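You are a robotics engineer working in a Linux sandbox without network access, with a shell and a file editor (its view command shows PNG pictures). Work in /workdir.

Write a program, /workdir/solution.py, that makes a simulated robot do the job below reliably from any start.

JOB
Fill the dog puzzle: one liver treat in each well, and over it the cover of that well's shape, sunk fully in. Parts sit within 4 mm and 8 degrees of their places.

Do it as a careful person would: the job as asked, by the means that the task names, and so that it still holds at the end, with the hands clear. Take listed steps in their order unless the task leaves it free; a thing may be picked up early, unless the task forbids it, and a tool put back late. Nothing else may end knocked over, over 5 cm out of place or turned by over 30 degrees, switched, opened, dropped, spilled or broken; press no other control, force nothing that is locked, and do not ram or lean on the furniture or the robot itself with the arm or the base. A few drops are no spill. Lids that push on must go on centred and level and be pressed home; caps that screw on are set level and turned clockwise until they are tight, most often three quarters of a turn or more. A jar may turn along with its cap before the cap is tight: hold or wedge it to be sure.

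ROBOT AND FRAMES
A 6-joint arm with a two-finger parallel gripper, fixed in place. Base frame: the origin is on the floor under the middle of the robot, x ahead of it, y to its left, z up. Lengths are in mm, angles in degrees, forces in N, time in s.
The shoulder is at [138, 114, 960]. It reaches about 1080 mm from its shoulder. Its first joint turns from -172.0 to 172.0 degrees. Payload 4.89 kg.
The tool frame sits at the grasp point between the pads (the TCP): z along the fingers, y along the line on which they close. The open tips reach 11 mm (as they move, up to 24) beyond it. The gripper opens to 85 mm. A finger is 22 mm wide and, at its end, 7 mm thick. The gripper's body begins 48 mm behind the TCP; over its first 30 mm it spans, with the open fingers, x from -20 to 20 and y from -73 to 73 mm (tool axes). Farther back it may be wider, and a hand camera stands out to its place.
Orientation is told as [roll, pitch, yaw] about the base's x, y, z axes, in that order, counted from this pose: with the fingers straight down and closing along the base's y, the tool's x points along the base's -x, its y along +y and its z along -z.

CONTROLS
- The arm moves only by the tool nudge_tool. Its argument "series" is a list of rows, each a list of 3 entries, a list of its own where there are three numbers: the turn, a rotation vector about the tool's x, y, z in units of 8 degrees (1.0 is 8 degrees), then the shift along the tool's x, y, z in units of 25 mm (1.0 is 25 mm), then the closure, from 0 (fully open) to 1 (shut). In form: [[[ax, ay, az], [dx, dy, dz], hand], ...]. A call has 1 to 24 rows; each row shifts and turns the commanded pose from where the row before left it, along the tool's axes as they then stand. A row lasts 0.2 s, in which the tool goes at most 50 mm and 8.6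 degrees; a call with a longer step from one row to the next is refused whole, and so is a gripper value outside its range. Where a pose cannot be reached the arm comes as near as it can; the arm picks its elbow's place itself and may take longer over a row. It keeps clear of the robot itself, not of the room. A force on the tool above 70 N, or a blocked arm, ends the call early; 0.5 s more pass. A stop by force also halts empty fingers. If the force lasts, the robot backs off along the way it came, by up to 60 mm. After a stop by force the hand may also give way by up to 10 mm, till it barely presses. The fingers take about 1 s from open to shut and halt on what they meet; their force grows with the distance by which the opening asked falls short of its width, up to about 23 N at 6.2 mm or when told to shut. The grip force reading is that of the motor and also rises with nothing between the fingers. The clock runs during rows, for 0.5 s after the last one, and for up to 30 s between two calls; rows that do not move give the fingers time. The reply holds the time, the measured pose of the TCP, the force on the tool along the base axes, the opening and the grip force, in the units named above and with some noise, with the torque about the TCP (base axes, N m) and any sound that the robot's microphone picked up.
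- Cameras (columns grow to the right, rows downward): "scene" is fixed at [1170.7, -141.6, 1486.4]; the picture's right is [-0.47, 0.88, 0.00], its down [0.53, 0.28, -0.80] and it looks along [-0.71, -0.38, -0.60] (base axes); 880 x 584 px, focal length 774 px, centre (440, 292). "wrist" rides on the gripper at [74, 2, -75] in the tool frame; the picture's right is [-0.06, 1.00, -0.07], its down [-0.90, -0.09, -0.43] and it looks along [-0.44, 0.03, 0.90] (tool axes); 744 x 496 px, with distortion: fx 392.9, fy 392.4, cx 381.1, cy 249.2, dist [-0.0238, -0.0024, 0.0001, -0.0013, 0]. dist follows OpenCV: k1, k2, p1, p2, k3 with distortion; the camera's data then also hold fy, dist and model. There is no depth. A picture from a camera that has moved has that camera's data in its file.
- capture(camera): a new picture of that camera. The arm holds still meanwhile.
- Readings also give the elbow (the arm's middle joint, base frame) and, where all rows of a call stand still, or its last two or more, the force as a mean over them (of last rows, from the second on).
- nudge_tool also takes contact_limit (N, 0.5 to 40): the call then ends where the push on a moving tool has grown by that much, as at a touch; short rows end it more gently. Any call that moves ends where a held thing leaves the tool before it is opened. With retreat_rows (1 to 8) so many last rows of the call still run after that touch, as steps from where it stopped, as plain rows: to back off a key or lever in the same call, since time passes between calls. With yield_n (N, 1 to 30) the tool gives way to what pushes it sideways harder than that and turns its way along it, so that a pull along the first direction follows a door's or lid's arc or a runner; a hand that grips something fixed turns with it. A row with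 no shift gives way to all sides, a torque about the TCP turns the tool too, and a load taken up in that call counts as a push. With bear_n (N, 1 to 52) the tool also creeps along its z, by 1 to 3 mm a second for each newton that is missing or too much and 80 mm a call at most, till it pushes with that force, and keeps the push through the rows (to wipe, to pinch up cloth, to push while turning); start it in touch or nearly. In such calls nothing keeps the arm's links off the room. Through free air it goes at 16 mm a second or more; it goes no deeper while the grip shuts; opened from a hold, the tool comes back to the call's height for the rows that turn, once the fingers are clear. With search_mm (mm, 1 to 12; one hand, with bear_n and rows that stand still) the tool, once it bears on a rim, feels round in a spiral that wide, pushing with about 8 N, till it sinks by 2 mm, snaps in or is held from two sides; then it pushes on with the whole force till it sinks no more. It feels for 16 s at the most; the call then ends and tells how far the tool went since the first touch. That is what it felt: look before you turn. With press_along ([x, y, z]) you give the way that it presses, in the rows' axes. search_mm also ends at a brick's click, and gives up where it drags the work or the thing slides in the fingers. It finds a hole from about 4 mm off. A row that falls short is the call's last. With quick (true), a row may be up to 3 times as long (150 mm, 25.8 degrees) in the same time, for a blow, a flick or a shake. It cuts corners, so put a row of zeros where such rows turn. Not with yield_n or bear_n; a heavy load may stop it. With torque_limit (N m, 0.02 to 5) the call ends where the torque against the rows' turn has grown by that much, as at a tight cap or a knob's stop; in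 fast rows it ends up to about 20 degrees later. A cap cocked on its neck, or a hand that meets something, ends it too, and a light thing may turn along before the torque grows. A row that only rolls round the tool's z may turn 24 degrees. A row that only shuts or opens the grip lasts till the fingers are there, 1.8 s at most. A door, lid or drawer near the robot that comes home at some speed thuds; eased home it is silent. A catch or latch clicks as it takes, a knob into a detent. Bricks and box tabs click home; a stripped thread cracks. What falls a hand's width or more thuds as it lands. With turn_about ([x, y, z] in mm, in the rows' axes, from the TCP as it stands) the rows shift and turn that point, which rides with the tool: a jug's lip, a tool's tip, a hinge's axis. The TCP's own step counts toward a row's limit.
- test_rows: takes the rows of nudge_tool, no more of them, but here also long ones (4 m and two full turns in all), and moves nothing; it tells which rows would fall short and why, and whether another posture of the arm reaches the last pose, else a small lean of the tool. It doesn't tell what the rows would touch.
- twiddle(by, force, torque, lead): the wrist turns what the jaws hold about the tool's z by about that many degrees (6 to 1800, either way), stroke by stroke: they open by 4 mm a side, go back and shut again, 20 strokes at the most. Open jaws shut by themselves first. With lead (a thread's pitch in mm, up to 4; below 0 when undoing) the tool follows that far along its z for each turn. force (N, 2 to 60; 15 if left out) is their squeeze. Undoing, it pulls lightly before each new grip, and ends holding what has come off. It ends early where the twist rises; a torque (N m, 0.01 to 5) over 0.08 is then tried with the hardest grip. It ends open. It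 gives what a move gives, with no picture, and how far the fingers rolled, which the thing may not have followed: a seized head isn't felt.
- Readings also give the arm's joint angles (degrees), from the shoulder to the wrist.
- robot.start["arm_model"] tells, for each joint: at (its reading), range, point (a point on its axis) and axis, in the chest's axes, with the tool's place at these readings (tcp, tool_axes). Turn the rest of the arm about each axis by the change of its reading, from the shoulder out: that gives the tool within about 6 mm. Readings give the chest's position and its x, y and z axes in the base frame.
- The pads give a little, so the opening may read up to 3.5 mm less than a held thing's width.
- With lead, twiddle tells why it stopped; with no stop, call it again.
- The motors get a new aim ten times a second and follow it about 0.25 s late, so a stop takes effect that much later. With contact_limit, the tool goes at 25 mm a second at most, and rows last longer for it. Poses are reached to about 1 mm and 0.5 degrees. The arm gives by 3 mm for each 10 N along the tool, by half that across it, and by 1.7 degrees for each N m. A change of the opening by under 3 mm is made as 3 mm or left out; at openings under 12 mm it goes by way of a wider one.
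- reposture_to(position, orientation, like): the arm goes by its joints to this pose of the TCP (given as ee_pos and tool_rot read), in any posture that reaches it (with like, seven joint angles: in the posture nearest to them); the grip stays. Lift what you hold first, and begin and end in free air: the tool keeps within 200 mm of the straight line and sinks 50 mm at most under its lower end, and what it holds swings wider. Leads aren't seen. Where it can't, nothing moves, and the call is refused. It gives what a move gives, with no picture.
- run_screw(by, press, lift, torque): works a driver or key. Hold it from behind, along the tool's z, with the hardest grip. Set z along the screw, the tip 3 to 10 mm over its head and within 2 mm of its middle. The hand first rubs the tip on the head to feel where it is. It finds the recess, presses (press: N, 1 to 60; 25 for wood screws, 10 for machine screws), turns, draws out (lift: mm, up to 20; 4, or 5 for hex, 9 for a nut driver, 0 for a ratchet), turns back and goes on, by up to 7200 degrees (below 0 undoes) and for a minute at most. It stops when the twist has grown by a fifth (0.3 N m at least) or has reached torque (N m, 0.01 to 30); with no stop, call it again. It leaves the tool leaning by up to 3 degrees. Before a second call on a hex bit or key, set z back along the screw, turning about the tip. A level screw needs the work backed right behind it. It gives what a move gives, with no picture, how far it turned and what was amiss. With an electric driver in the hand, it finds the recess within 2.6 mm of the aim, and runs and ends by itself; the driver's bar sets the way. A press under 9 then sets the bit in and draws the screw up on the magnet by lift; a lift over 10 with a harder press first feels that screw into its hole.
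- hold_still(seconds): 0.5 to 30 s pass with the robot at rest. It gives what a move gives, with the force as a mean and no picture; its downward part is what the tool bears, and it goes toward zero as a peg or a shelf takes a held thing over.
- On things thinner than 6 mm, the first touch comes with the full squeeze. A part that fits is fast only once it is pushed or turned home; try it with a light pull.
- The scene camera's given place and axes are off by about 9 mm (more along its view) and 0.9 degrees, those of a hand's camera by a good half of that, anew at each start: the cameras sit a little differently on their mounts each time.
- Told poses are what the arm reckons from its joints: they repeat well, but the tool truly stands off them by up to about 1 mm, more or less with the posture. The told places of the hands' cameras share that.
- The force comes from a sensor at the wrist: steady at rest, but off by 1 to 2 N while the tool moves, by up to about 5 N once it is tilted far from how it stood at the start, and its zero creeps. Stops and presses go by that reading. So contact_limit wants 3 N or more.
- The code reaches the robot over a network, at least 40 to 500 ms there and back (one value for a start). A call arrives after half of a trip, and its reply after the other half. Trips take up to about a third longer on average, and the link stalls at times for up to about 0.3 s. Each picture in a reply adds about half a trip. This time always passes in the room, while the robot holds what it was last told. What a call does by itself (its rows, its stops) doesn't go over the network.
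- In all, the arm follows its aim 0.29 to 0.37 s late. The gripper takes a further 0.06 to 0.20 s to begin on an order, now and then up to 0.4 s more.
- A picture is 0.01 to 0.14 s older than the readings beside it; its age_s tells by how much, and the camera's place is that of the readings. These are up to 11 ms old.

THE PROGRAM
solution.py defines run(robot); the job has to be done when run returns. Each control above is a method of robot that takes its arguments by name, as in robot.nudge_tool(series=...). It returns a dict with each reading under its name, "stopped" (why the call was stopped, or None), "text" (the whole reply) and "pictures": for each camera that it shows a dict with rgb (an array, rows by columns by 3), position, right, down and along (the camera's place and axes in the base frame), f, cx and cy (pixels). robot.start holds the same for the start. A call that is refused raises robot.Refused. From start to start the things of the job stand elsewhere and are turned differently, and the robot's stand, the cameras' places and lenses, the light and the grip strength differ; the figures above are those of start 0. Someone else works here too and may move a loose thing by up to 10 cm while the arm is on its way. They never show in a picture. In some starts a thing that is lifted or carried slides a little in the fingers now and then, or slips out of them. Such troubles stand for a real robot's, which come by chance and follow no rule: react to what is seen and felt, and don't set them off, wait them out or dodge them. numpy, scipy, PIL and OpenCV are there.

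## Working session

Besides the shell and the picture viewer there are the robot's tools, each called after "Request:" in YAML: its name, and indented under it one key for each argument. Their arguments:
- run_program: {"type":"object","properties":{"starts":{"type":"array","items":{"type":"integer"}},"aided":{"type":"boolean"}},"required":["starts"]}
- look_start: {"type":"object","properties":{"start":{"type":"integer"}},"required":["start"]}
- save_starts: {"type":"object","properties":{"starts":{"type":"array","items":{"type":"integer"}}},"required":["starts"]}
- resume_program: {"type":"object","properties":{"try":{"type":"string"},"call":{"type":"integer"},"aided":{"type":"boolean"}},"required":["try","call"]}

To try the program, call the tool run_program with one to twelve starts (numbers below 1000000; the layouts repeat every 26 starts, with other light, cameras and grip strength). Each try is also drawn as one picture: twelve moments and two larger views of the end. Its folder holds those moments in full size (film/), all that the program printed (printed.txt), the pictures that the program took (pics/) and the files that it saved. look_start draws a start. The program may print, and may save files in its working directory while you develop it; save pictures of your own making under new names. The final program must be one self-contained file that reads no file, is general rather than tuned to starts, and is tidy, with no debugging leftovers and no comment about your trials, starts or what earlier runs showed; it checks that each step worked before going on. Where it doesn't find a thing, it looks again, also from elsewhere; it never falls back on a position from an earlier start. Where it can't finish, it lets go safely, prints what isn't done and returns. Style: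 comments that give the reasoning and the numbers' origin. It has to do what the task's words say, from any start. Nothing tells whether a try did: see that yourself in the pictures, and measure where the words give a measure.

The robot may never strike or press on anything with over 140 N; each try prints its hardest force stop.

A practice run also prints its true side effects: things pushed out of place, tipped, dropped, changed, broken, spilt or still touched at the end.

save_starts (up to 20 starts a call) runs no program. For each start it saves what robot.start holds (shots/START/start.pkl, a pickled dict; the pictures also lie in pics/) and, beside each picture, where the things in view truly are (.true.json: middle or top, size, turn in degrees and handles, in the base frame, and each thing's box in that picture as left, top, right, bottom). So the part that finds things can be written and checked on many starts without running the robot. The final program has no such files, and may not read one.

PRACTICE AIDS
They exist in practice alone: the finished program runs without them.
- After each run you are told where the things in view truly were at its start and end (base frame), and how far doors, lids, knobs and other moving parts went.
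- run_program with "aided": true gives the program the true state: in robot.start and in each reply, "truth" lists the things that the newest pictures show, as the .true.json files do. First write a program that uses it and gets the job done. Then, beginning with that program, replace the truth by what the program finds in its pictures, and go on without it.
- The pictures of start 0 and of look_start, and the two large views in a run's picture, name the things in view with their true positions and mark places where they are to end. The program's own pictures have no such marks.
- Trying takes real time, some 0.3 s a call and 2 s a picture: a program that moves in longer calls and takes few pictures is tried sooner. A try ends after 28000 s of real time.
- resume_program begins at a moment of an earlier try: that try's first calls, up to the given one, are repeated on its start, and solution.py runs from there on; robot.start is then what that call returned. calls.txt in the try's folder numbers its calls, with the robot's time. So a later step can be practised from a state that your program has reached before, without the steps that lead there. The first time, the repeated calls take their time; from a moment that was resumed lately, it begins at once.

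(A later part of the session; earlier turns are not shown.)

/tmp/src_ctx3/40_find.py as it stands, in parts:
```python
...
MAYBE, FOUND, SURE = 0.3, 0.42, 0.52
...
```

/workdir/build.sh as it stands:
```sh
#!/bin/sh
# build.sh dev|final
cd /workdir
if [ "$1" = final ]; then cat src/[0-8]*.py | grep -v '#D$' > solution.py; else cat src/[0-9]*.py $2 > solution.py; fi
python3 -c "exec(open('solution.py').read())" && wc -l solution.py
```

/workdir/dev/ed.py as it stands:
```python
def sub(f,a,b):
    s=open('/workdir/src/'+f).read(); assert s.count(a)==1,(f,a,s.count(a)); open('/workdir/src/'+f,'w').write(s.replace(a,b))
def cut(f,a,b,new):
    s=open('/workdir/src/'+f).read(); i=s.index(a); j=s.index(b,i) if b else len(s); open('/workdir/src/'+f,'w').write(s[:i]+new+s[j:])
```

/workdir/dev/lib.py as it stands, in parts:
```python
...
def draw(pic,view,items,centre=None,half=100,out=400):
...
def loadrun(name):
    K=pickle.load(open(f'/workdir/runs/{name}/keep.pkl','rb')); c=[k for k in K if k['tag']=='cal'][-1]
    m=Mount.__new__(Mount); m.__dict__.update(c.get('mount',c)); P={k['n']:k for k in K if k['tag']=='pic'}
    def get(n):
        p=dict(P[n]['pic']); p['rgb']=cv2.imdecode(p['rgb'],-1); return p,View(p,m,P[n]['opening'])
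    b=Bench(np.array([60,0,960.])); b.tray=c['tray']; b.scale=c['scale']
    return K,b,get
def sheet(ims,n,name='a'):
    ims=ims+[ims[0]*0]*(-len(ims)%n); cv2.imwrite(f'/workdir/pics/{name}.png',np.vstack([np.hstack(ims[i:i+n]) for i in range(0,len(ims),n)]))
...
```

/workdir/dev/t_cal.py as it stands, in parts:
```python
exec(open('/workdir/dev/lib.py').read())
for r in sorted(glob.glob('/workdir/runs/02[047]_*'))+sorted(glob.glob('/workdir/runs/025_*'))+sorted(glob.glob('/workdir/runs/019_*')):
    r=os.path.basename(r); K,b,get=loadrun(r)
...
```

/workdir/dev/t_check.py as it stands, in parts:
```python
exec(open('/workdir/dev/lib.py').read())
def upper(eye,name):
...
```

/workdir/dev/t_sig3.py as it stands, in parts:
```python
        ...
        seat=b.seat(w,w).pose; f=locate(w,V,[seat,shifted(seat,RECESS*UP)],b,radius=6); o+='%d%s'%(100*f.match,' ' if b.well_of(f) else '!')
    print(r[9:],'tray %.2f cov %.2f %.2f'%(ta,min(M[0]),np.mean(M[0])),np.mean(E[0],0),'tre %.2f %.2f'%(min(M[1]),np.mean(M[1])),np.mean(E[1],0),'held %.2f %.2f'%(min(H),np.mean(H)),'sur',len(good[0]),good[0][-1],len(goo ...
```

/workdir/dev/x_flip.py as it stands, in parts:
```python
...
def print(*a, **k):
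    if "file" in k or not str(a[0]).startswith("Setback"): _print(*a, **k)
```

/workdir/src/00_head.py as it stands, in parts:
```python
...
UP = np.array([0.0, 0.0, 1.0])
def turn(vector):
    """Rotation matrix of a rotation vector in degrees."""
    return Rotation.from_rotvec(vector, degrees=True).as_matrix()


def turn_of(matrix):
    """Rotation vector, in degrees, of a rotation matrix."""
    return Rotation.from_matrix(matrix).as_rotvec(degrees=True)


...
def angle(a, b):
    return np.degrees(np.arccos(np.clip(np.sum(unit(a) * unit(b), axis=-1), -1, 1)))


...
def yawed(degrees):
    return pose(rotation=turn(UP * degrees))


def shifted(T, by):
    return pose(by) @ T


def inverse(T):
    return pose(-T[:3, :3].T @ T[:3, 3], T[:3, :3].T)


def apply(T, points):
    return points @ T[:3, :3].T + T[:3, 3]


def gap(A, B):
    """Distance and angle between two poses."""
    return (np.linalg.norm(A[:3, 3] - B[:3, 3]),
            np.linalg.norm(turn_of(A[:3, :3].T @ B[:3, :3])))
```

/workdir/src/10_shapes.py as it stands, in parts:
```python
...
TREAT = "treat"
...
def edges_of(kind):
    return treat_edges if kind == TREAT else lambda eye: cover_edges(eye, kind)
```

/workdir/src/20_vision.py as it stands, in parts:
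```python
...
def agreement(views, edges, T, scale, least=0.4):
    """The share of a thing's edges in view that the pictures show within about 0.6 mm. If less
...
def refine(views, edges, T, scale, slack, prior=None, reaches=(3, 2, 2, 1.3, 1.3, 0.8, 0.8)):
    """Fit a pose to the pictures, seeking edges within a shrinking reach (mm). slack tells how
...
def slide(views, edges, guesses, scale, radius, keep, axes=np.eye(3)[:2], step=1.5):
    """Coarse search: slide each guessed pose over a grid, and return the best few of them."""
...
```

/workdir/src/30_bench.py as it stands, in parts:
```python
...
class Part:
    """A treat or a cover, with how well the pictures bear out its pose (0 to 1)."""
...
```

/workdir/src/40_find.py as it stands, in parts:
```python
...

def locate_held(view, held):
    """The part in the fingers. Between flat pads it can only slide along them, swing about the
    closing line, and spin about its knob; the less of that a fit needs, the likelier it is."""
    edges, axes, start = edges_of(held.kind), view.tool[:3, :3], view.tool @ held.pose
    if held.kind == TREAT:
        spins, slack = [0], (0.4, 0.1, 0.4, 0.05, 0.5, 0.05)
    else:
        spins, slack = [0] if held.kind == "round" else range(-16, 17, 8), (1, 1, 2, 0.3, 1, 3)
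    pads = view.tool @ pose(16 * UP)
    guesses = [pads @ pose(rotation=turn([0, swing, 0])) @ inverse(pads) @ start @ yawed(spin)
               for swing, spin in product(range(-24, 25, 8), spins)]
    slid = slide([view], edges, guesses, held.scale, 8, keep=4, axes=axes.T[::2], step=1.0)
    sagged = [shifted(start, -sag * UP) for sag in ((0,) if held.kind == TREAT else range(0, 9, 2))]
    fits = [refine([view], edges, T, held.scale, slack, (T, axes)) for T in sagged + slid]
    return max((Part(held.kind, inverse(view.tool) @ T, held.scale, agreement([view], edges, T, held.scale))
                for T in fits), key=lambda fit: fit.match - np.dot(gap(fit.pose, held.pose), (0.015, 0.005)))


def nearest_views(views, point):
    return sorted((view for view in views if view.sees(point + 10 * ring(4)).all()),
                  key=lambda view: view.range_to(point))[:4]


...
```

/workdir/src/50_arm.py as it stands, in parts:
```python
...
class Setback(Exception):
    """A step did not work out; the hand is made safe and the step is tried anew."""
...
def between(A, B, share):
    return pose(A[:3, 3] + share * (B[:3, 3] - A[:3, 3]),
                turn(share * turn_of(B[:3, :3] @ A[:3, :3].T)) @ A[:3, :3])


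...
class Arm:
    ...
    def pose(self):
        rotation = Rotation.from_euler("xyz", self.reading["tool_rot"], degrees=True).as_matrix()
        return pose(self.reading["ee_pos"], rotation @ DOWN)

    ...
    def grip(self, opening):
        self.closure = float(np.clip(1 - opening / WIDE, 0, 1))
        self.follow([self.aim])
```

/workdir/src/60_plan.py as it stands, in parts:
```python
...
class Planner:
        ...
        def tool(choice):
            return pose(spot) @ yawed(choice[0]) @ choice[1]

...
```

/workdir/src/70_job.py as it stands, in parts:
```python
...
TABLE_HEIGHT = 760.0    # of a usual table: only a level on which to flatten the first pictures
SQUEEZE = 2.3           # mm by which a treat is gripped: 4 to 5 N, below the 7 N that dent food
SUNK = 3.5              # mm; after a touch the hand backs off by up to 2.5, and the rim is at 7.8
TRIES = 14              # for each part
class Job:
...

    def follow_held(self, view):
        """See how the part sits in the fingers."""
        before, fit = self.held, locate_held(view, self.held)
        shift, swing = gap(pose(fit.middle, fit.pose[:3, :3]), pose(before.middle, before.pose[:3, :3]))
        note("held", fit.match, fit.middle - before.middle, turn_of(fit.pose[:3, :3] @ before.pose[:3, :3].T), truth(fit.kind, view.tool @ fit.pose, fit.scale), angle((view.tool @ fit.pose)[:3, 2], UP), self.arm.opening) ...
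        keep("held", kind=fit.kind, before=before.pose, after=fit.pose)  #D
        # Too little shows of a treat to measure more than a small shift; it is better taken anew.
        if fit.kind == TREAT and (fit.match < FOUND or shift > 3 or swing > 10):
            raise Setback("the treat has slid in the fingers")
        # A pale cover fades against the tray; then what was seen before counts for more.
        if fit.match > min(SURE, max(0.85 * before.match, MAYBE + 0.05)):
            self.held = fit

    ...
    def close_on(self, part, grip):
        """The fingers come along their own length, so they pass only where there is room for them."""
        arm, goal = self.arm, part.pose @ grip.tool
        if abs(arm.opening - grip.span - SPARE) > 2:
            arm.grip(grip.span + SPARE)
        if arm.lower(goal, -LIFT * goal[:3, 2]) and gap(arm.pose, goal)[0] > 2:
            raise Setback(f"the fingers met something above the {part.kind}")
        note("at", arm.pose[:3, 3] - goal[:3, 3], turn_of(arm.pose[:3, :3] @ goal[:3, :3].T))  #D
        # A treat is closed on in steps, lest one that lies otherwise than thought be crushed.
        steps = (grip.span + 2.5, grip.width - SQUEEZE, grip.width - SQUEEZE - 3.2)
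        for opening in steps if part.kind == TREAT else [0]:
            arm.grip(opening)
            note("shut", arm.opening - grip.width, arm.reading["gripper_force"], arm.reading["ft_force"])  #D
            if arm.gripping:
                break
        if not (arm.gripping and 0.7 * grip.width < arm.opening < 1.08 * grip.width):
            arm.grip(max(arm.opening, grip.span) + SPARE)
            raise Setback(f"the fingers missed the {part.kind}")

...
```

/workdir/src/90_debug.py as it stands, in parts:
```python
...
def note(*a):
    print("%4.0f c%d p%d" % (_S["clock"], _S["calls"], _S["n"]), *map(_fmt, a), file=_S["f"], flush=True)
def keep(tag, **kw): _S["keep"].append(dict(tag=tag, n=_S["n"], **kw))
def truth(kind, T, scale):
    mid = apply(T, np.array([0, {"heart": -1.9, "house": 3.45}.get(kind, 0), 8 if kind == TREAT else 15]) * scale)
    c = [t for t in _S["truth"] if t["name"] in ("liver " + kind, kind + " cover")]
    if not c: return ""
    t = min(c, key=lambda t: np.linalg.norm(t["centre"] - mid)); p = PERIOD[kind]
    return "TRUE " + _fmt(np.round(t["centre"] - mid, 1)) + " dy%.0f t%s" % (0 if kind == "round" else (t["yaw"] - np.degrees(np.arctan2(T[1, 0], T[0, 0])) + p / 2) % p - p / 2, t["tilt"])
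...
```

View /workdir/pics/a.png

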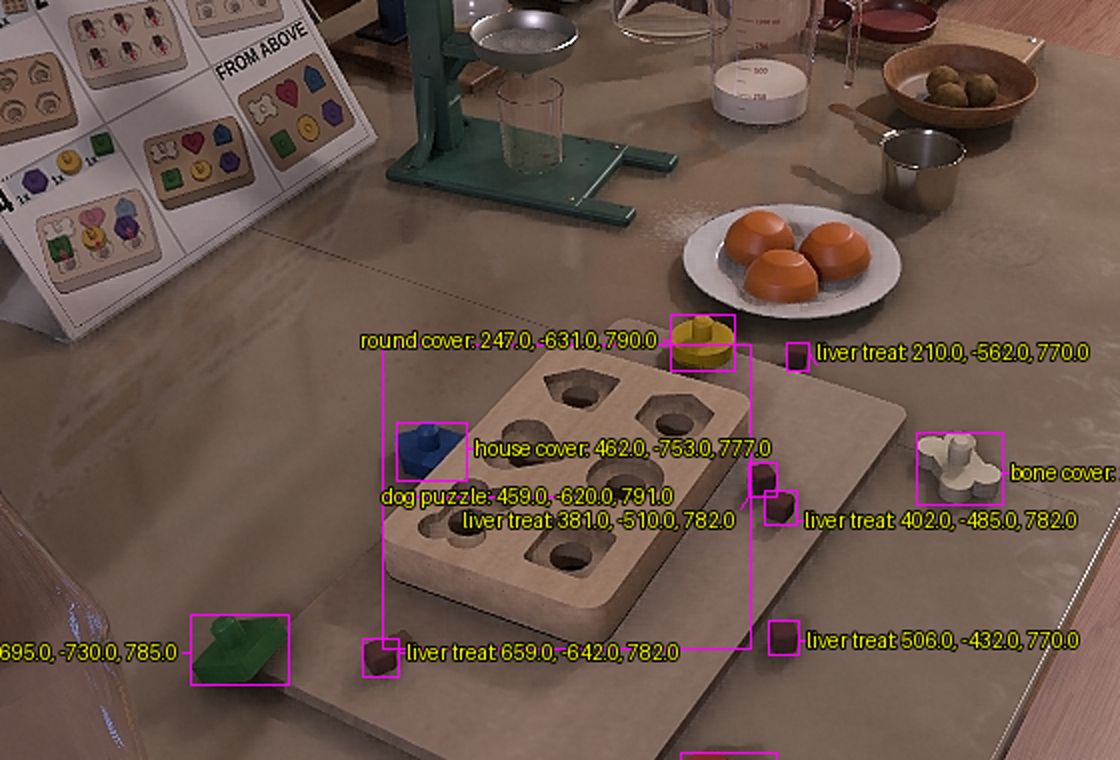

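```bash
cd /workdir; awk '$4=="X"{a[$5]=a[$5] sprintf(" %.0f%s",$6,($NF!=0||$(NF-1)>20)?"*":"")} END{for(k=0;k<7;k++)print k,a[k]}' runs/021_start33/log.txt; cat dev/x_rub.py
```

```text
0  2 -1 -3 -1 -2 -1 8 15* 17* -1* 0* 0* 30* -2* 4* -1* -17* 3* 0* 41*
1  3 -4 0 -1 0 6 0 24* -29* 1* -2* 6* -5* -15* -31* -34* 30* -1* -3* 15*
2  0 -2 17 1 0 0 0 8* 3* -4* -2* -2* -29* 19* 34* 17* 4* 1* -1* 13*
3  -2 0 1 -1 -5 1 0 -42* 35* -4* 1* 0* -4* 43* -23* -8* -9* -1* -4* 10*
4  1 0 2 -4 0 4 0* -2* -38* 2* 0* 1* -30* -13* -43* 40* 14* 0* 0* 19*
5  -1 -3 -3 11 -1 22 -11* -8* -1* 35* 2* -9* -9* -6* -9* -11* -6* 2* -9*
6  -12 2 -5 11 1 20 -9* -5* 0* 1* 0* -6* -6* -8* -6* -14* -0* -1* -8* -7*

def _run(robot):
    job = Job(robot); job.find_tray(); job.survey(False)
    bench, arm, plan = job.bench, job.arm, job.plan; s = bench.scale; w = GRIP * s
    job.pick(job.choose(TREAT), "round"); job.drop_treat("round"); seat = bench.seat(TREAT, "round").pose
    def see():
        t = min((t for t in arm.reading["truth"] if t["name"] == "liver treat"), key=lambda t: np.linalg.norm(t["centre"] - seat[:3, 3]))
        return apply(inverse(seat), np.array(t["centre"])).round(1), t["yaw"], t["tilt"], arm.reading["ft_force"], (arm.pose - T)[2, 3]
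    for lean, force, mode in product((25, 8), (2, 4), ("x", "y", "twist", "rubx", "ruby", "circle")):
        opts = [(0, seat @ pose(w * UP, leaning(y, lean)) @ pose([11, 0, -tip_reach(0)]) @ pose([-4 * (lean < 10), 0, 0])) for y in range(0, 360, 90)]
        c, T = cheapest(opts, plan.strain)
        if arm.opening > 5: arm.grip(0); job.travel(plan.above(T, 0))
        arm.lower(shifted(T, 1.5 * UP), 6 * UP); a = see()
        opt = dict(bear_n=force, press_along=(-arm.aim[2, :3]).tolist())
        arm.follow([arm.aim] * 8, **opt); b = see()
        A = arm.aim; P = pose(seat[:3, 3]); v = A[:3, 1]; u = np.cross(UP, v); by = 15 if force == 2 else -15
        if mode in "xy": path = [shifted(A, (u if mode == "x" else v) * by / 6 * min(1, k / 6)) for k in range(1, 10)]
        else:
            ku, kv = dict(twist=(0, 0), rubx=(1.2, 0), ruby=(0, 1.2), circle=(1.2, 1.2))[mode]
            path = [pose(ku * u * np.sin(k * np.pi / 3) + kv * v * np.cos(k * np.pi / 3) * (k < 24)) @ P @ yawed(by * min(1, k / 20)) @ inverse(P) @ A for k in range(1, 25)]
        arm.follow(path, **opt); c = see()
        arm.move(shifted(arm.aim, 8 * UP)); d = see()
        note("R", lean, force, mode, d[0] - a[0], d[1] - a[1], d[2], b[3][2], b[4], c[3], "at", d[0])
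    _S["keep"] = []
```

```bash
cd /workdir
cd dev; cat > t_held3.py <<'E'
exec(open('/workdir/dev/lib.py').read())
def lh(view, held, pen, slack):
    edges, axes, start = edges_of(held.kind), view.tool[:3, :3], view.tool @ held.pose
    pads = view.tool @ pose(16 * UP)
    guesses = [pads @ pose(rotation=turn([0, swing, 0])) @ inverse(pads) @ start for swing in range(-24, 25, 8)]
    slid = slide([view], edges, guesses, held.scale, 8, keep=4, axes=axes.T[::2], step=1.0)
    fits = [refine([view], edges, T, held.scale, slack, (T, axes)) for T in [start] + slid]
    return [Part(held.kind, inverse(view.tool) @ T, held.scale, agreement([view], edges, T, held.scale)) for T in fits]
ims=[]
for r in sorted(glob.glob('/workdir/runs/02[04578]_*'))+sorted(glob.glob('/workdir/runs/019_*')):
    r=os.path.basename(r); K,b,get=loadrun(r); P={k['n']:k for k in K if k['tag']=='pic'}
    for k in K:
        if k['tag']=='held' and k['kind']==TREAT:
            p,v=get(k['n']); h=Part(TREAT,k['before'],b.scale); F=lh(v,h,0,(0.4, 0.1, 0.4, 0.05, 0.5, 0.05))
            f=max(F,key=lambda fit: fit.match - np.dot(gap(fit.pose, h.pose), (0.015, 0.005)))
            tr=[apply(inverse(v.tool),np.array(t['centre']))-h.middle for t in P[k['n']]['truth'] if t['name']=='liver treat']
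            t=min(tr,key=np.linalg.norm,default=np.zeros(3))
            if np.linalg.norm(f.middle-h.middle)>1.5 or F[0].match<.6 or 2.8<np.linalg.norm(t)<20:
                print(r[:3],r[9:],k['n'],'%.2f %.2f'%(F[0].match,f.match),(f.middle-h.middle).round(1),'%.0f'%gap(f.pose,h.pose)[1],'true',t.round(1))
                im=draw(p,v,[(treat_edges,v.tool@F[0].pose,b.scale)],apply(v.tool,h.middle),60,200); cv2.putText(im,'%s %d'%(r[9:],k['n']),(2,12),0,.4,(0,255,255)); ims.append(im)
sheet(ims,7)
E
python3 t_held3.py
```

```text
020 30 23 0.94 0.94 [ 0.  0. -0.] 0 true [ 0.9 -0.6 -2.9]
020 35 46 0.81 0.81 [0.2 0.  0.5] 0 true [-0.9 -0.5  3. ]
025 63 164 0.69 0.85 [-3.3 -0.   5.1] 8 true [-0.2  0.1  0.8]
028 63 28 0.84 0.92 [-1.   0.   3.9] 0 true [0.8 0.1 2. ]
028 63 43 0.81 0.91 [-2.2 -0.   3.2] 8 true [-0.2 -0.4  0.4]
028 63 46 0.78 0.96 [-2.3 -0.   3.9] 0 true [-0.6 -0.2  1. ]
028 63 49 0.72 0.89 [-3.8 -0.   5.9] 8 true [-0.4  0.5  1.1]
019 31 47 0.96 0.96 [1.3 0.  1.1] 0 true [2.5 0.2 1. ]
```

View /workdir/pics/a.png

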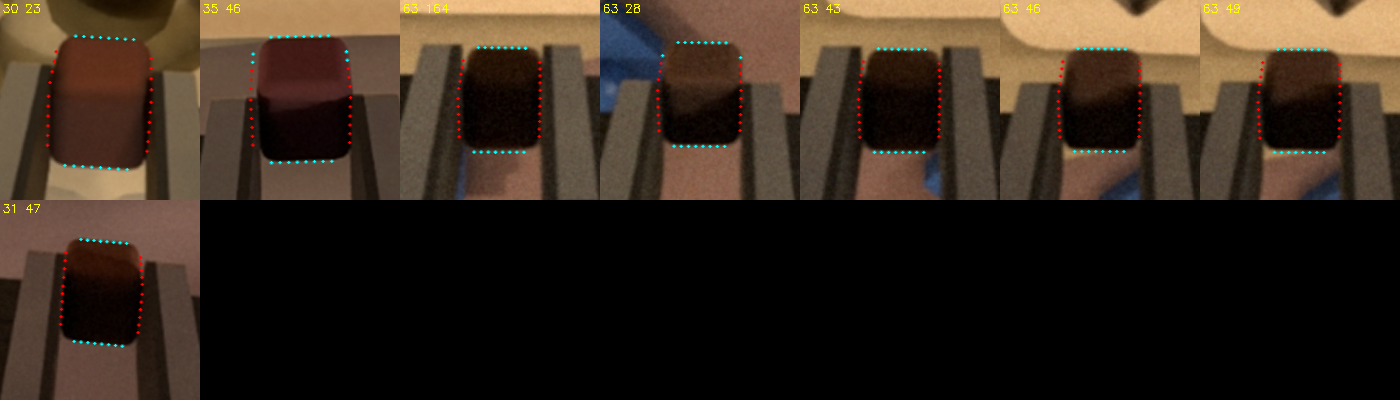

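```bash
cd /workdir; python3 - <<'E'
exec(open('dev/ed.py').read())
cut('40_find.py','def locate_held(','def nearest_views','''def locate_held(view, held):
    """The part in the fingers. Between flat pads it can only slide along them, swing about the
    closing line, and spin about its knob; the less of that a fit needs, the likelier it is."""
    kind, scale = held.kind, held.scale
    edges, axes, start = edges_of(kind), view.tool[:3, :3], view.tool @ held.pose
    if kind == TREAT:       # only two of its edges show, which can tell no more than a small shift
        starts, slack = [start], (0.4, 0.1, 0.4, 0.05, 0.5, 0.05)
    else:
        pads, slack = view.tool @ pose(16 * UP), (1, 1, 2, 0.3, 1, 3)
        spins = [0] if kind == "round" else range(-16, 17, 8)
        guesses = [pads @ pose(rotation=turn([0, swing, 0])) @ inverse(pads) @ start @ yawed(spin)
                   for swing, spin in product(range(-24, 25, 8), spins)]
        starts = ([shifted(start, -sag * UP) for sag in range(0, 9, 2)]
                  + slide([view], edges, guesses, scale, 8, keep=4, axes=axes.T[::2], step=1.0))
    poses = [refine([view], edges, T, scale, slack, (T, axes)) for T in starts]
    fits = [Part(kind, inverse(view.tool) @ T, scale, agreement([view], edges, T, scale))
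            for T in poses]
    return max(fits, key=lambda fit: fit.match - np.dot(gap(fit.pose, held.pose), (0.015, 0.005)))


''')
f='70_job.py'
cut(f,'    def follow_held(','        # A pale cover fades','''    def follow_held(self, view):
        """See how the part sits in the fingers. A treat that has slid is better taken anew."""
        before, fit = self.held, locate_held(view, self.held)
        note("held", fit.match, fit.middle - before.middle, turn_of(fit.pose[:3, :3] @ before.pose[:3, :3].T), truth(fit.kind, view.tool @ fit.pose, fit.scale), angle((view.tool @ fit.pose)[:3, 2], UP), self.arm.opening)  #D
        keep("held", kind=fit.kind, before=before.pose, after=fit.pose)  #D
        if fit.kind == TREAT and (fit.match < FOUND or np.linalg.norm(fit.middle - before.middle) > 2.2):
            raise Setback("the treat has slid in the fingers")
''')
E
grep -B16 -A8 "search_mm" runs/028_start64/log.txt | grep -v " track \| at " | cut -c1-170;  grep -B9 -A8 "c264 p94 pressed" runs/028_start60/log.txt | grep -v " track \| at " | cut -c1-170; grep -A22 "left the tool" runs/028_start59/log.txt | grep -v " track \| at " | cut -c1-170
```

```text
 417 c213 p75 held 0.73 [0.58 0.09 -0.01] [0.04 2.03 -0.59] TRUE [-0.60 -0.20 -1.50] dy-0 t18 19.98 14.90
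 417 c213 p75 pit heart 1.59 TRUE [0.10 0.20 -0.20] dy-3 t0
 419 c215 p76 held 0.69 [0.27 0.06 -0.20] [0.04 0.62 0.13] TRUE [-0.30 -1.20 -1.80] dy-0 t0 2.44 14.90
 423 c216 p76 sink <-0.0 0.4 8.7 y0.4 t0.2> [0.50 -0.20 1.10]
 425 c217 p76 pressed {} <-0.0 0.4 8.7 y0.3 t0.1> [0.10 1.20 5.90]
 425 c217 p76 deliver heart 6.24 <459.2 -717.5 845.2 y132.5 t20.8>
 429 c220 p77 held 0.74 [-0.13 -0.05 0.35] [0.02 0.27 -0.04] TRUE [-0.40 -0.20 -2.20] dy-1 t18 20.02 14.90
 429 c220 p77 pit heart 1.61 TRUE [0.10 0.00 -0.40] dy-3 t0
 432 c222 p78 held 0.68 [0.09 0.04 -0.14] [0.03 0.02 0.05] TRUE [0.20 -0.90 -2.00] dy0 t2 0.17 14.90
 435 c223 p78 sink <-0.4 0.6 7.9 y-0.1 t0.2> [0.40 -0.40 1.10]
 437 c224 p78 pressed {} <-0.4 0.7 7.7 y-0.2 t0.4> [-0.10 1.00 5.90]
 445 c225 p78 STOP stopped in row 8: it sank and bears again, or is held from two sides; the commanded pose is now the measured one [457.20 -718.20 846.80] 14.90
 445 c225 p78 pressed {'search_mm': 3} <1.6 0.2 1.0 y0.1 t1.3> [0.00 -0.10 0.80]
 446 c226 p78 open 8.27 0.00
 448 c228 p79 check heart 1 0.60 <1.6 0.9 1.3 y2.0 t0.2> TRUE [-2.10 -0.90 -0.50] dy2 t0
 452 c230 p80 part bone 0.77 0.77 0.65 <242.9 -506.1 777.6 y73.3 t16.8> TRUE [-0.30 0.00 -1.40] dy-0 t17
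 455 c232 p81 part bone 0.76 0.75 0.67 <242.8 -506.1 777.5 y73.3 t16.7> TRUE [-0.20 -0.00 -1.30] dy-0 t17
 460 c234 p82 part bone 0.75 0.76 0.68 <242.8 -506.0 777.6 y73.3 t16.8> TRUE [-0.30 -0.10 -1.30] dy-0 t17
 460 c234 p82 grip -0.00 15.33 <244.0 -495.1 813.9 y-35.3 t16.8> [-82.41 21.23 128.48 165.99 94.03 133.33] 0.00
 467 c236 p82 shut -0.13 34.80 [0.60 0.70 0.60]
 492 c256 p92 shut -0.30 19.60 [0.60 -0.60 -0.50]
 494 c257 p92 deliver heart 8.11 <448.8 -744.7 841.0 y-12.5 t18.1>
 502 c260 p93 held 0.65 [0.35 -0.01 0.59] [-0.15 0.75 -4.58] TRUE [0.30 0.60 -2.50] dy-0 t27 28.23 16.40
 502 c260 p93 pit heart 2.03 TRUE [1.60 0.10 0.20] dy-11 t90
 505 c262 p94 held 0.58 [-0.04 -0.01 0.01] [-0.16 -0.03 -0.28] TRUE [-0.80 0.90 -1.40] dy-0 t1 1.43 16.40
 509 c263 p94 sink <-1.8 0.1 5.1 y0.3 t0.4> [1.70 -0.20 -0.80]
 511 c264 p94 pressed {} <-1.9 0.3 4.7 y0.3 t0.4> [5.30 -0.50 5.60]
 511 c264 p94 deliver heart 6.59 <448.9 -744.3 841.6 y-17.7 t18.7>
 516 c267 p95 held 0.67 [-0.50 0.03 0.37] [-0.23 -2.71 -1.62] TRUE [0.70 1.20 -1.30] dy0 t24 25.94 16.40
 516 c267 p95 pit heart 1.91 TRUE [1.00 0.40 0.50] dy-17 t90
 518 c269 p96 held 0.61 [-0.54 -0.03 4.52] [-0.18 -6.20 -1.15] TRUE [-0.30 1.00 -2.00] dy1 t8 9.19 16.00
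 523 c270 p96 sink <-0.2 1.0 0.9 y-0.0 t0.2> [0.10 -1.10 0.70]
 524 c271 p96 open 8.70 0.00
 191 c98 p34 STOP stopped in row 5: the held thing left the tool; the commanded pose is now the measured one [489.10 -523.60 860.00] 12.10
 191 c98 p34 SETBACK stopped in row 5: the held thing left the tool 12.10
 214 c112 p40 survey False [<575.0 -539.7 771.2 y-177.9 t0.1> [254.00 124.00]] [squ 0.78 [-0.60 -0.40 -0.10] dy0 t0] [hex 0.74 [-0.90 0.10 -1.60] dy-0 t0] [bon 0.73 [-0.8
 228 c114 p41 pit hexagon 1.77 TRUE [0.00 0.20 6.00] dy-16 t129
 230 c116 p42 pit round 0.36 TRUE [8.60 -71.70 -0.20] dy2 t0
 232 c118 p43 pit square 0.41 TRUE [8.20 -71.20 0.10] dy1 t0
 237 c121 p44 part treat 0.89 0.89 1.00 <386.1 -606.2 771.3 y85.4 t0.0> TRUE [-0.10 0.20 0.90] dy-0 t0
 239 c123 p45 part treat 0.86 0.83 0.97 <386.1 -606.2 771.4 y85.4 t0.0> TRUE [-0.10 0.20 0.80] dy-0 t0
 239 c123 p45 grip 0.00 15.55 <386.1 -606.2 807.4 y-4.6 t0.0> [-72.95 38.84 89.20 128.04 90.00 111.62] 0.91
 245 c125 p45 shut 2.45 0.10 [0.10 0.20 0.00]
 246 c126 p45 shut -0.85 6.60 [-0.10 0.20 -0.10]
 248 c127 p45 deliver round 2.56 <561.2 -516.4 821.6 y6.0 t0.1>
 250 c129 p46 held 0.82 [-0.23 -0.00 -0.25] [-0.00 0.08 0.00] TRUE [0.70 0.30 0.30] dy-0 t0 0.30 14.70
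 250 c129 p46 pit round 0.34 TRUE [8.50 -71.40 -0.20] dy2 t0
 252 c131 p47 held 0.95 [0.06 -0.00 -0.04] [-0.00 0.02 0.00] TRUE [0.40 0.20 0.20] dy-0 t0 0.32 14.70
 256 c132 p47 drop <-0.1 0.3 9.8 y-89.9 t0.2>
 257 c133 p47 open 2.05 0.00
```

```bash
cd /workdir; grep "pit hexagon" runs/028_start59/log.txt | cut -c1-100; for f in runs/0{19,20,24,25,27,28}_*/log.txt; do awk -v f=$f '$4=="part"{k=$5} $4=="shut"&&k=="treat"&&$6>m{m=$6} $4=="shut"&&k=="treat"&&$6>1&&(n==""||$6<n){n=$6} $4=="shut"&&k!="treat"&&$6>c{c=$6} END{printf "%s:%.1f-%.1f/%.0f ",substr(f,15,3),n,m,c}' $f; done; echo; grep -H "result.* t\(143\|19\|20\)$" runs/0{19,2?}_*/log.txt; grep -H " pit [a-z]* [12]\.[0-9]* TRUE" runs/0{19,2?}_*/log.txt | grep -v " t0$\| t90$\| t180$" | cut -c6-120
```

```text
 189 c97 p34 pit hexagon 0.31 TRUE [5.60 -70.90 -0.20] dy1 t0
 228 c114 p41 pit hexagon 1.77 TRUE [0.00 0.20 6.00] dy-16 t129
 405 c213 p73 pit hexagon 1.75 TRUE [-0.10 -0.10 4.70] dy-15 t127
26/:4.8-7.0/40 27/:3.9-6.2/24 31/:3.2-4.5/21 36/:3.1-5.1/28 37/:4.0-6.8/34 38/:6.5-9.5/41 28/:8.9-10.9/44 30/:4.6-8.4/39 33/:8.4-9.4/39 34/:5.3-8.0/45 35/:5.3-8.4/35 36/:3.0-5.3/28 55/:1.3-6.6/39 56/:3.9-6.2/35 57/:5.2-9.8/42 58/:7.8-9.7/41 61/:7.6-8.3/35 62/:5.7-8.6/44 53/:4.7-8.2/34 63/:4.5-5.7/23 105:4.6-5.7/24 107:3.5-6.7/27 132:4.1-4.5/24 193:6.0-9.9/42 52/:2.9-5.7/24 54/:3.3-5.8/33 59/:5.5-9.7/42 60/:3.2-4.1/20 63/:5.0-6.2/23 64/:5.1-7.4/35 
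runs/019_start36/log.txt: 168 c80 p31 result TRUE [0.50 1.60 2.80] dy0 t19
runs/020_start33/log.txt: 304 c171 p59 result TRUE [-1.00 -1.00 14.00] dy-5 t143
runs/024_start55/log.txt: 405 c199 p67 result TRUE [0.50 -0.30 3.40] dy-2 t20
019_start36/log.txt: 168 c80 p31 pit heart 2.16 TRUE [0.50 1.60 2.80] dy0 t19
020_start33/log.txt: 304 c171 p59 pit square 1.78 TRUE [-1.00 -1.00 14.00] dy-5 t143
024_start55/log.txt: 405 c199 p67 pit square 1.87 TRUE [0.50 -0.30 3.40] dy-2 t20
028_start59/log.txt: 228 c114 p41 pit hexagon 1.77 TRUE [0.00 0.20 6.00] dy-16 t129
028_start59/log.txt: 405 c213 p73 pit hexagon 1.75 TRUE [-0.10 -0.10 4.70] dy-15 t127
028_start63/log.txt: 203 c111 p40 pit bone 1.74 TRUE [-0.30 -0.70 2.30] dy-1 t17
```

```bash
cd /workdir; python3 - <<'E'
exec(open('dev/ed.py').read())
f='70_job.py'
sub(f,"SQUEEZE = 2.3           # mm by which a treat is gripped: 4 to 5 N, below the 7 N that dent food\n",
"SQUEEZES = (1.4, 2.2, 3.0, 4.5)     # mm under a treat's width; each gives 2 to 4.5 N\n")
sub(f,'''        # A treat is closed on in steps, lest one that lies otherwise than thought be crushed.
        steps = (grip.span + 2.5, grip.width - SQUEEZE, grip.width - SQUEEZE - 3.2)
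''','''        # A treat is squeezed by steps, to stay under the 7 N that dent food. As the fingers make
        # no step under 3 mm, they open a little in between.
        steps = [step for squeeze in SQUEEZES for step in (grip.span + 2.5, grip.width - squeeze)]
''')
sub(f,'''            if arm.gripping:
                break
        if not (arm''','''            if arm.reading["gripper_force"] > 2.8:
                break
        if not (arm''')
E
./build.sh dev
```

```text
1859 solution.py
```

Request:
run_program:
  starts: [28,57,108,109,110,113]
  aided: true

```text
start 28: the program ran to its end; ended at 601 s after 332 calls; force stops 0; side effects: none; picture: runs/029_start28/film.png
truly, at the start (base frame, mm): dog puzzle middle [564.0, -558.0, 782.0], turned -179.0 degrees; liver treat middle [632.0, -402.0, 774.0], turned 27.0 degrees; liver treat middle [775.0, -528.0, 774.0], turned -24.0 degrees; liver treat middle [445.0, -437.0, 774.0], turned -48.0 degrees; liver treat middle [502.0, -421.0, 774.0], turned 4.0 degrees; liver treat middle [551.0, -454.0, 774.0], turned 44.0 degrees; liver treat middle [586.0, -403.0, 774.0], turned -23.0 degrees; bone cover middle [269.0, -475.0, 774.0], turned 43.0 degrees; heart cover middle [817.0, -455.0, 768.0], turned -47.0 degrees; house cover middle [398.0, -691.0, 780.0], turned -151.0 degrees; square cover middle [841.0, -590.0, 768.0], turned -102.0 degrees; round cover middle [300.0, -612.0, 774.0], turned -39.0 degrees; hexagon cover middle [704.0, -316.0, 768.0], turned -26.0 degrees; orange half middle [123.0, -594.0, 781.0], turned -27.0 degrees; orange half middle [159.0, -652.0, 781.0], turned -27.0 degrees; orange half middle [91.0, -654.0, 781.0], turned -27.0 degrees
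truly, at the end (base frame, mm): dog puzzle middle [564.0, -558.0, 782.0], turned -179.0 degrees; bone cover middle [635.0, -592.0, 804.0], turned 4.0 degrees; heart cover middle [565.0, -592.0, 804.0], turned -179.0 degrees; house cover middle [495.0, -598.0, 804.0], turned -178.0 degrees; square cover middle [633.0, -522.0, 804.0], turned -88.0 degrees; round cover middle [563.0, -524.0, 804.0], turned -12.0 degrees; hexagon cover middle [492.0, -525.0, 804.0], turned -59.0 degrees; orange half middle [123.0, -594.0, 781.0], turned -27.0 degrees; orange half middle [159.0, -652.0, 781.0], turned -27.0 degrees; orange half middle [91.0, -654.0, 781.0], turned -27.0 degrees; fruit plate middle [124.0, -633.0, 765.0], turned -27.0 degrees; cup of rice middle [-42.0, -724.0, 780.0], turned -80.0 degrees; juice glass middle [214.0, -967.0, 808.0], turned 150.0 degrees; walnut middle [-183.0, -705.0, 776.0], turned 155.0 degrees
truly, parts that move: wire bail turns from 0 (shut) to 115 (open) degrees: 0 at the start, 0 to 0 on the way, 0 at the end
Setback: the fingers missed the treat.
Setback: the fingers missed the treat.
Setback: stopped in row 6: the held thing left the tool.
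Done: each well holds a treat and is closed by its cover.

start 57: the program ran to its end; ended at 591 s after 269 calls; force stops 0; side effects: none; picture: runs/029_start57/film.png
truly, at the start (base frame, mm): dog puzzle middle [328.0, -823.0, 786.0], turned 167.0 degrees; liver treat middle [462.0, -691.0, 766.0], turned 101.0 degrees; liver treat middle [346.0, -671.0, 766.0], turned 7.0 degrees; liver treat middle [387.0, -722.0, 778.0], turned -111.0 degrees; liver treat middle [235.0, -686.0, 778.0], turned 134.0 degrees; liver treat middle [206.0, -741.0, 778.0], turned -138.0 degrees; liver treat middle [256.0, -635.0, 766.0], turned -59.0 degrees; bone cover middle [137.0, -661.0, 785.0], turned -21.0 degrees; heart cover middle [88.0, -750.0, 785.0], turned -102.0 degrees; house cover middle [76.0, -898.0, 780.0], turned -53.0 degrees; square cover middle [527.0, -940.0, 785.0], turned -28.0 degrees; round cover middle [566.0, -786.0, 785.0], turned 71.0 degrees; hexagon cover middle [594.0, -697.0, 772.0], turned 91.0 degrees
truly, at the end (base frame, mm): dog puzzle middle [328.0, -823.0, 786.0], turned 167.0 degrees; bone cover middle [389.0, -873.0, 808.0], turned -13.0 degrees; heart cover middle [321.0, -854.0, 808.0], turned 167.0 degrees; house cover middle [250.0, -844.0, 808.0], turned 167.0 degrees; square cover middle [405.0, -805.0, 808.0], turned -13.0 degrees; round cover middle [335.0, -788.0, 808.0], turned 53.0 degrees; hexagon cover middle [268.0, -774.0, 808.0], turned 47.0 degrees
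Setback: the well can't be reached with this grip.
Done: each well holds a treat and is closed by its cover.

start 108: the program ran to its end; ended at 565 s after 285 calls; force stops 0; side effects: none; picture: runs/029_start108/film.png
truly, at the start (base frame, mm): dog puzzle middle [401.0, -790.0, 790.0], turned 176.0 degrees; liver treat middle [628.0, -794.0, 781.0], turned -54.0 degrees; liver treat middle [480.0, -626.0, 781.0], turned -10.0 degrees; liver treat middle [461.0, -674.0, 781.0], turned 89.0 degrees; liver treat middle [324.0, -609.0, 781.0], turned -65.0 degrees; liver treat middle [269.0, -573.0, 769.0], turned 169.0 degrees; liver treat middle [416.0, -623.0, 781.0], turned -15.0 degrees; bone cover middle [207.0, -585.0, 788.0], turned 18.0 degrees; heart cover middle [212.0, -702.0, 788.0], turned 35.0 degrees; house cover middle [167.0, -795.0, 788.0], turned 165.0 degrees; square cover middle [625.0, -733.0, 788.0], turned -86.0 degrees; round cover middle [620.0, -866.0, 788.0], turned -149.0 degrees; hexagon cover middle [608.0, -586.0, 776.0], turned 26.0 degrees; orange half middle [-10.0, -689.0, 788.0], turned -141.0 degrees; orange half middle [33.0, -743.0, 788.0], turned -141.0 degrees; fruit plate middle [-4.0, -729.0, 771.0], turned -141.0 degrees
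truly, at the end (base frame, mm): dog puzzle middle [401.0, -790.0, 790.0], turned 176.0 degrees; bone cover middle [478.0, -835.0, 815.0], turned -3.0 degrees; heart cover middle [399.0, -827.0, 815.0], turned 176.0 degrees; house cover middle [319.0, -828.0, 815.0], turned 176.0 degrees; square cover middle [485.0, -756.0, 815.0], turned -93.0 degrees; round cover middle [405.0, -752.0, 815.0], turned -159.0 degrees; hexagon cover middle [325.0, -746.0, 815.0], turned -4.0 degrees; orange half middle [-10.0, -689.0, 788.0], turned -141.0 degrees; orange half middle [33.0, -743.0, 788.0], turned -141.0 degrees; fruit plate middle [-4.0, -729.0, 771.0], turned -141.0 degrees; orange half middle [-35.0, -754.0, 788.0], turned -141.0 degrees
truly, parts that move: wire bail turns from 0 (shut) to 115 (open) degrees: 0 at the start, 0 to 0 on the way, 0 at the end
Setback: the fingers missed the hexagon.
Done: each well holds a treat and is closed by its cover.

start 109: the program ran to its end; ended at 576 s after 281 calls; force stops 0; side effects: none; picture: runs/029_start109/film.png
truly, at the start (base frame, mm): dog puzzle middle [328.0, -823.0, 786.0], turned 167.0 degrees; liver treat middle [462.0, -691.0, 766.0], turned 101.0 degrees; liver treat middle [346.0, -671.0, 766.0], turned 7.0 degrees; liver treat middle [387.0, -722.0, 778.0], turned -111.0 degrees; liver treat middle [234.0, -686.0, 778.0], turned 134.0 degrees; liver treat middle [205.0, -741.0, 778.0], turned -138.0 degrees; liver treat middle [256.0, -635.0, 766.0], turned -59.0 degrees; bone cover middle [137.0, -661.0, 785.0], turned -21.0 degrees; heart cover middle [88.0, -750.0, 785.0], turned -102.0 degrees; house cover middle [75.0, -898.0, 780.0], turned -53.0 degrees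; square cover middle [527.0, -940.0, 785.0], turned -28.0 degrees; round cover middle [566.0, -787.0, 785.0], turned 71.0 degrees; hexagon cover middle [594.0, -697.0, 772.0], turned 91.0 degrees; orange half middle [-59.0, -712.0, 784.0], turned -147.0 degrees; orange half middle [-23.0, -767.0, 784.0], turned -146.0 degrees; fruit plate middle [-56.0, -750.0, 768.0], turned -147.0 degrees
truly, at the end (base frame, mm): dog puzzle middle [328.0, -823.0, 786.0], turned 167.0 degrees; bone cover middle [389.0, -873.0, 808.0], turned -13.0 degrees; heart cover middle [320.0, -855.0, 808.0], turned 166.0 degrees; house cover middle [251.0, -843.0, 808.0], turned 166.0 degrees; square cover middle [405.0, -805.0, 808.0], turned -13.0 degrees; round cover middle [336.0, -789.0, 808.0], turned 55.0 degrees; hexagon cover middle [267.0, -773.0, 808.0], turned 47.0 degrees; orange half middle [-59.0, -712.0, 784.0], turned -147.0 degrees; orange half middle [-23.0, -767.0, 784.0], turned -146.0 degrees; fruit plate middle [-56.0, -750.0, 768.0], turned -147.0 degrees; orange half middle [-88.0, -771.0, 784.0], turned -147.0 degrees; treat board middle [334.0, -805.0, 764.0], turned 169.0 degrees
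truly, parts that move: wire bail turns from 0 (shut) to 115 (open) degrees: 0 at the start, 0 to 0 on the way, 0 at the end
Setback: the well can't be reached with this grip.
Done: each well holds a treat and is closed by its cover.

start 110: the program ran to its end; ended at 535 s after 283 calls; force stops 0; side effects: none; picture: runs/029_start110/film.png
truly, at the start (base frame, mm): dog puzzle middle [537.0, -650.0, 785.0], turned -162.0 degrees; liver treat middle [651.0, -484.0, 775.0], turned 61.0 degrees; liver treat middle [347.0, -662.0, 775.0], turned 177.0 degrees; liver treat middle [527.0, -469.0, 763.0], turned -122.0 degrees; liver treat middle [543.0, -533.0, 775.0], turned -149.0 degrees; liver treat middle [392.0, -493.0, 763.0], turned -179.0 degrees; liver treat middle [542.0, -492.0, 775.0], turned 126.0 degrees; bone cover middle [300.0, -490.0, 776.0], turned 175.0 degrees; heart cover middle [787.0, -574.0, 783.0], turned 146.0 degrees; house cover middle [323.0, -715.0, 783.0], turned 34.0 degrees; square cover middle [815.0, -657.0, 779.0], turned 133.0 degrees; round cover middle [280.0, -655.0, 777.0], turned 161.0 degrees; hexagon cover middle [738.0, -444.0, 779.0], turned 81.0 degrees; orange half middle [160.0, -684.0, 780.0], turned -57.0 degrees; orange half middle [106.0, -719.0, 780.0], turned -58.0 degrees; fruit plate middle [143.0, -717.0, 765.0], turned -58.0 degrees
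truly, at the end (base frame, mm): dog puzzle middle [537.0, -650.0, 785.0], turned -162.0 degrees; bone cover middle [626.0, -663.0, 810.0], turned -162.0 degrees; heart cover middle [548.0, -686.0, 810.0], turned -162.0 degrees; house cover middle [474.0, -715.0, 810.0], turned -163.0 degrees; square cover middle [602.0, -587.0, 810.0], turned 108.0 degrees; round cover middle [525.0, -611.0, 810.0], turned -174.0 degrees; hexagon cover middle [447.0, -636.0, 810.0], turned 17.0 degrees; orange half middle [160.0, -684.0, 780.0], turned -57.0 degrees; orange half middle [106.0, -719.0, 780.0], turned -58.0 degrees; fruit plate middle [143.0, -717.0, 765.0], turned -58.0 degrees; orange half middle [163.0, -749.0, 780.0], turned -58.0 degrees; cup of rice middle [-68.0, -808.0, 781.0], turned -131.0 degrees
truly, parts that move: wire bail turns from 0 (shut) to 115 (open) degrees: 0 at the start, 0 to 0 on the way, 0 at the end
Setback: the fingers missed the treat.
Setback: the well can't be reached with this grip.
Done: each well holds a treat and is closed by its cover.

start 113: the program ran to its end; ended at 604 s after 297 calls; force stops 0; side effects: none; picture: runs/029_start113/film.png
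truly, at the start (base frame, mm): dog puzzle middle [602.0, -616.0, 796.0], turned 174.0 degrees; liver treat middle [811.0, -537.0, 788.0], turned -180.0 degrees; liver treat middle [852.0, -639.0, 788.0], turned 71.0 degrees; liver treat middle [344.0, -582.0, 776.0], turned -46.0 degrees; liver treat middle [339.0, -629.0, 776.0], turned 120.0 degrees; liver treat middle [386.0, -637.0, 788.0], turned 169.0 degrees; liver treat middle [516.0, -467.0, 788.0], turned -142.0 degrees; bone cover middle [425.0, -417.0, 782.0], turned 154.0 degrees; heart cover middle [893.0, -527.0, 782.0], turned -53.0 degrees; house cover middle [418.0, -698.0, 795.0], turned -125.0 degrees; square cover middle [441.0, -572.0, 795.0], turned -141.0 degrees; round cover middle [844.0, -705.0, 795.0], turned 141.0 degrees; hexagon cover middle [732.0, -422.0, 782.0], turned -151.0 degrees; orange half middle [242.0, -643.0, 794.0], turned -103.0 degrees; orange half middle [179.0, -627.0, 794.0], turned -104.0 degrees; fruit plate middle [206.0, -653.0, 778.0], turned -104.0 degrees
truly, at the end (base frame, mm): dog puzzle middle [600.0, -616.0, 796.0], turned 174.0 degrees; bone cover middle [666.0, -659.0, 818.0], turned 174.0 degrees; heart cover middle [597.0, -649.0, 818.0], turned 172.0 degrees; house cover middle [525.0, -647.0, 818.0], turned 174.0 degrees; square cover middle [675.0, -590.0, 818.0], turned -96.0 degrees; round cover middle [604.0, -582.0, 818.0], turned 138.0 degrees; hexagon cover middle [534.0, -574.0, 818.0], turned 174.0 degrees; orange half middle [242.0, -643.0, 794.0], turned -103.0 degrees; orange half middle [179.0, -627.0, 794.0], turned -104.0 degrees; fruit plate middle [206.0, -653.0, 778.0], turned -104.0 degrees; orange half middle [197.0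, -690.0, 794.0], turned -104.0 degrees; cup of rice middle [35.0, -661.0, 794.0], turned -89.0 degrees
truly, parts that move: wire bail turns from 0 (shut) to 115 (open) degrees: 0 at the start, 0 to 0 on the way, 0 at the end
Setback: stopped in row 5: the held thing left the tool.
Done: each well holds a treat and is closed by its cover.
```

```bash
cd /workdir && ls && wc -l src/* && cat build.sh && cat dev/s.sh && ls runs | tail -20
```

```text
build.sh
dev
motion0.py
pics
runs
shots
solution.py
src
start0
   58 src/00_head.py
  167 src/10_shapes.py
  295 src/20_vision.py
  143 src/30_bench.py
  235 src/40_find.py
  181 src/50_arm.py
  268 src/60_plan.py
  476 src/70_job.py
   36 src/90_debug.py
 1859 total
#!/bin/sh
# build.sh dev|final
cd /workdir
if [ "$1" = final ]; then cat src/[0-8]*.py | grep -v '#D$' > solution.py; else cat src/[0-9]*.py $2 > solution.py; fi
python3 -c "exec(open('solution.py').read())" && wc -l solution.py
#!/bin/sh
# short digest of runs
for r in "$@"; do echo "== $r"; grep -hE "^ *[0-9]+ c[0-9]+ p[0-9]+ (FALL|pressed|SETBACK|odd|END|CRASH|refind|grip ([6-9][0-9]|1[0-9][0-9])\.)" /workdir/runs/$r/log.txt | sed 's/^ *[0-9]* //; s/SETBACK/!/; s/\(\.[0-9]\)0 /\1 /g' | cut -c1-90; echo drops $(grep -hE " (drop|result) " /workdir/runs/$r/log.txt | awk '$4=="drop"{printf "%s:",$7} $4=="result"{printf "%s,%s ",$(NF-1),$NF}'); echo sinks $(grep -h " sink " /workdir/runs/$r/log.txt | awk '{printf "%s ",$7}'); done
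024_start61
024_start62
025_start53
025_start63
027_start105
027_start107
027_start132
027_start193
028_start52
028_start54
028_start59
028_start60
028_start63
028_start64
029_start108
029_start109
029_start110
029_start113
029_start28
029_start57
```

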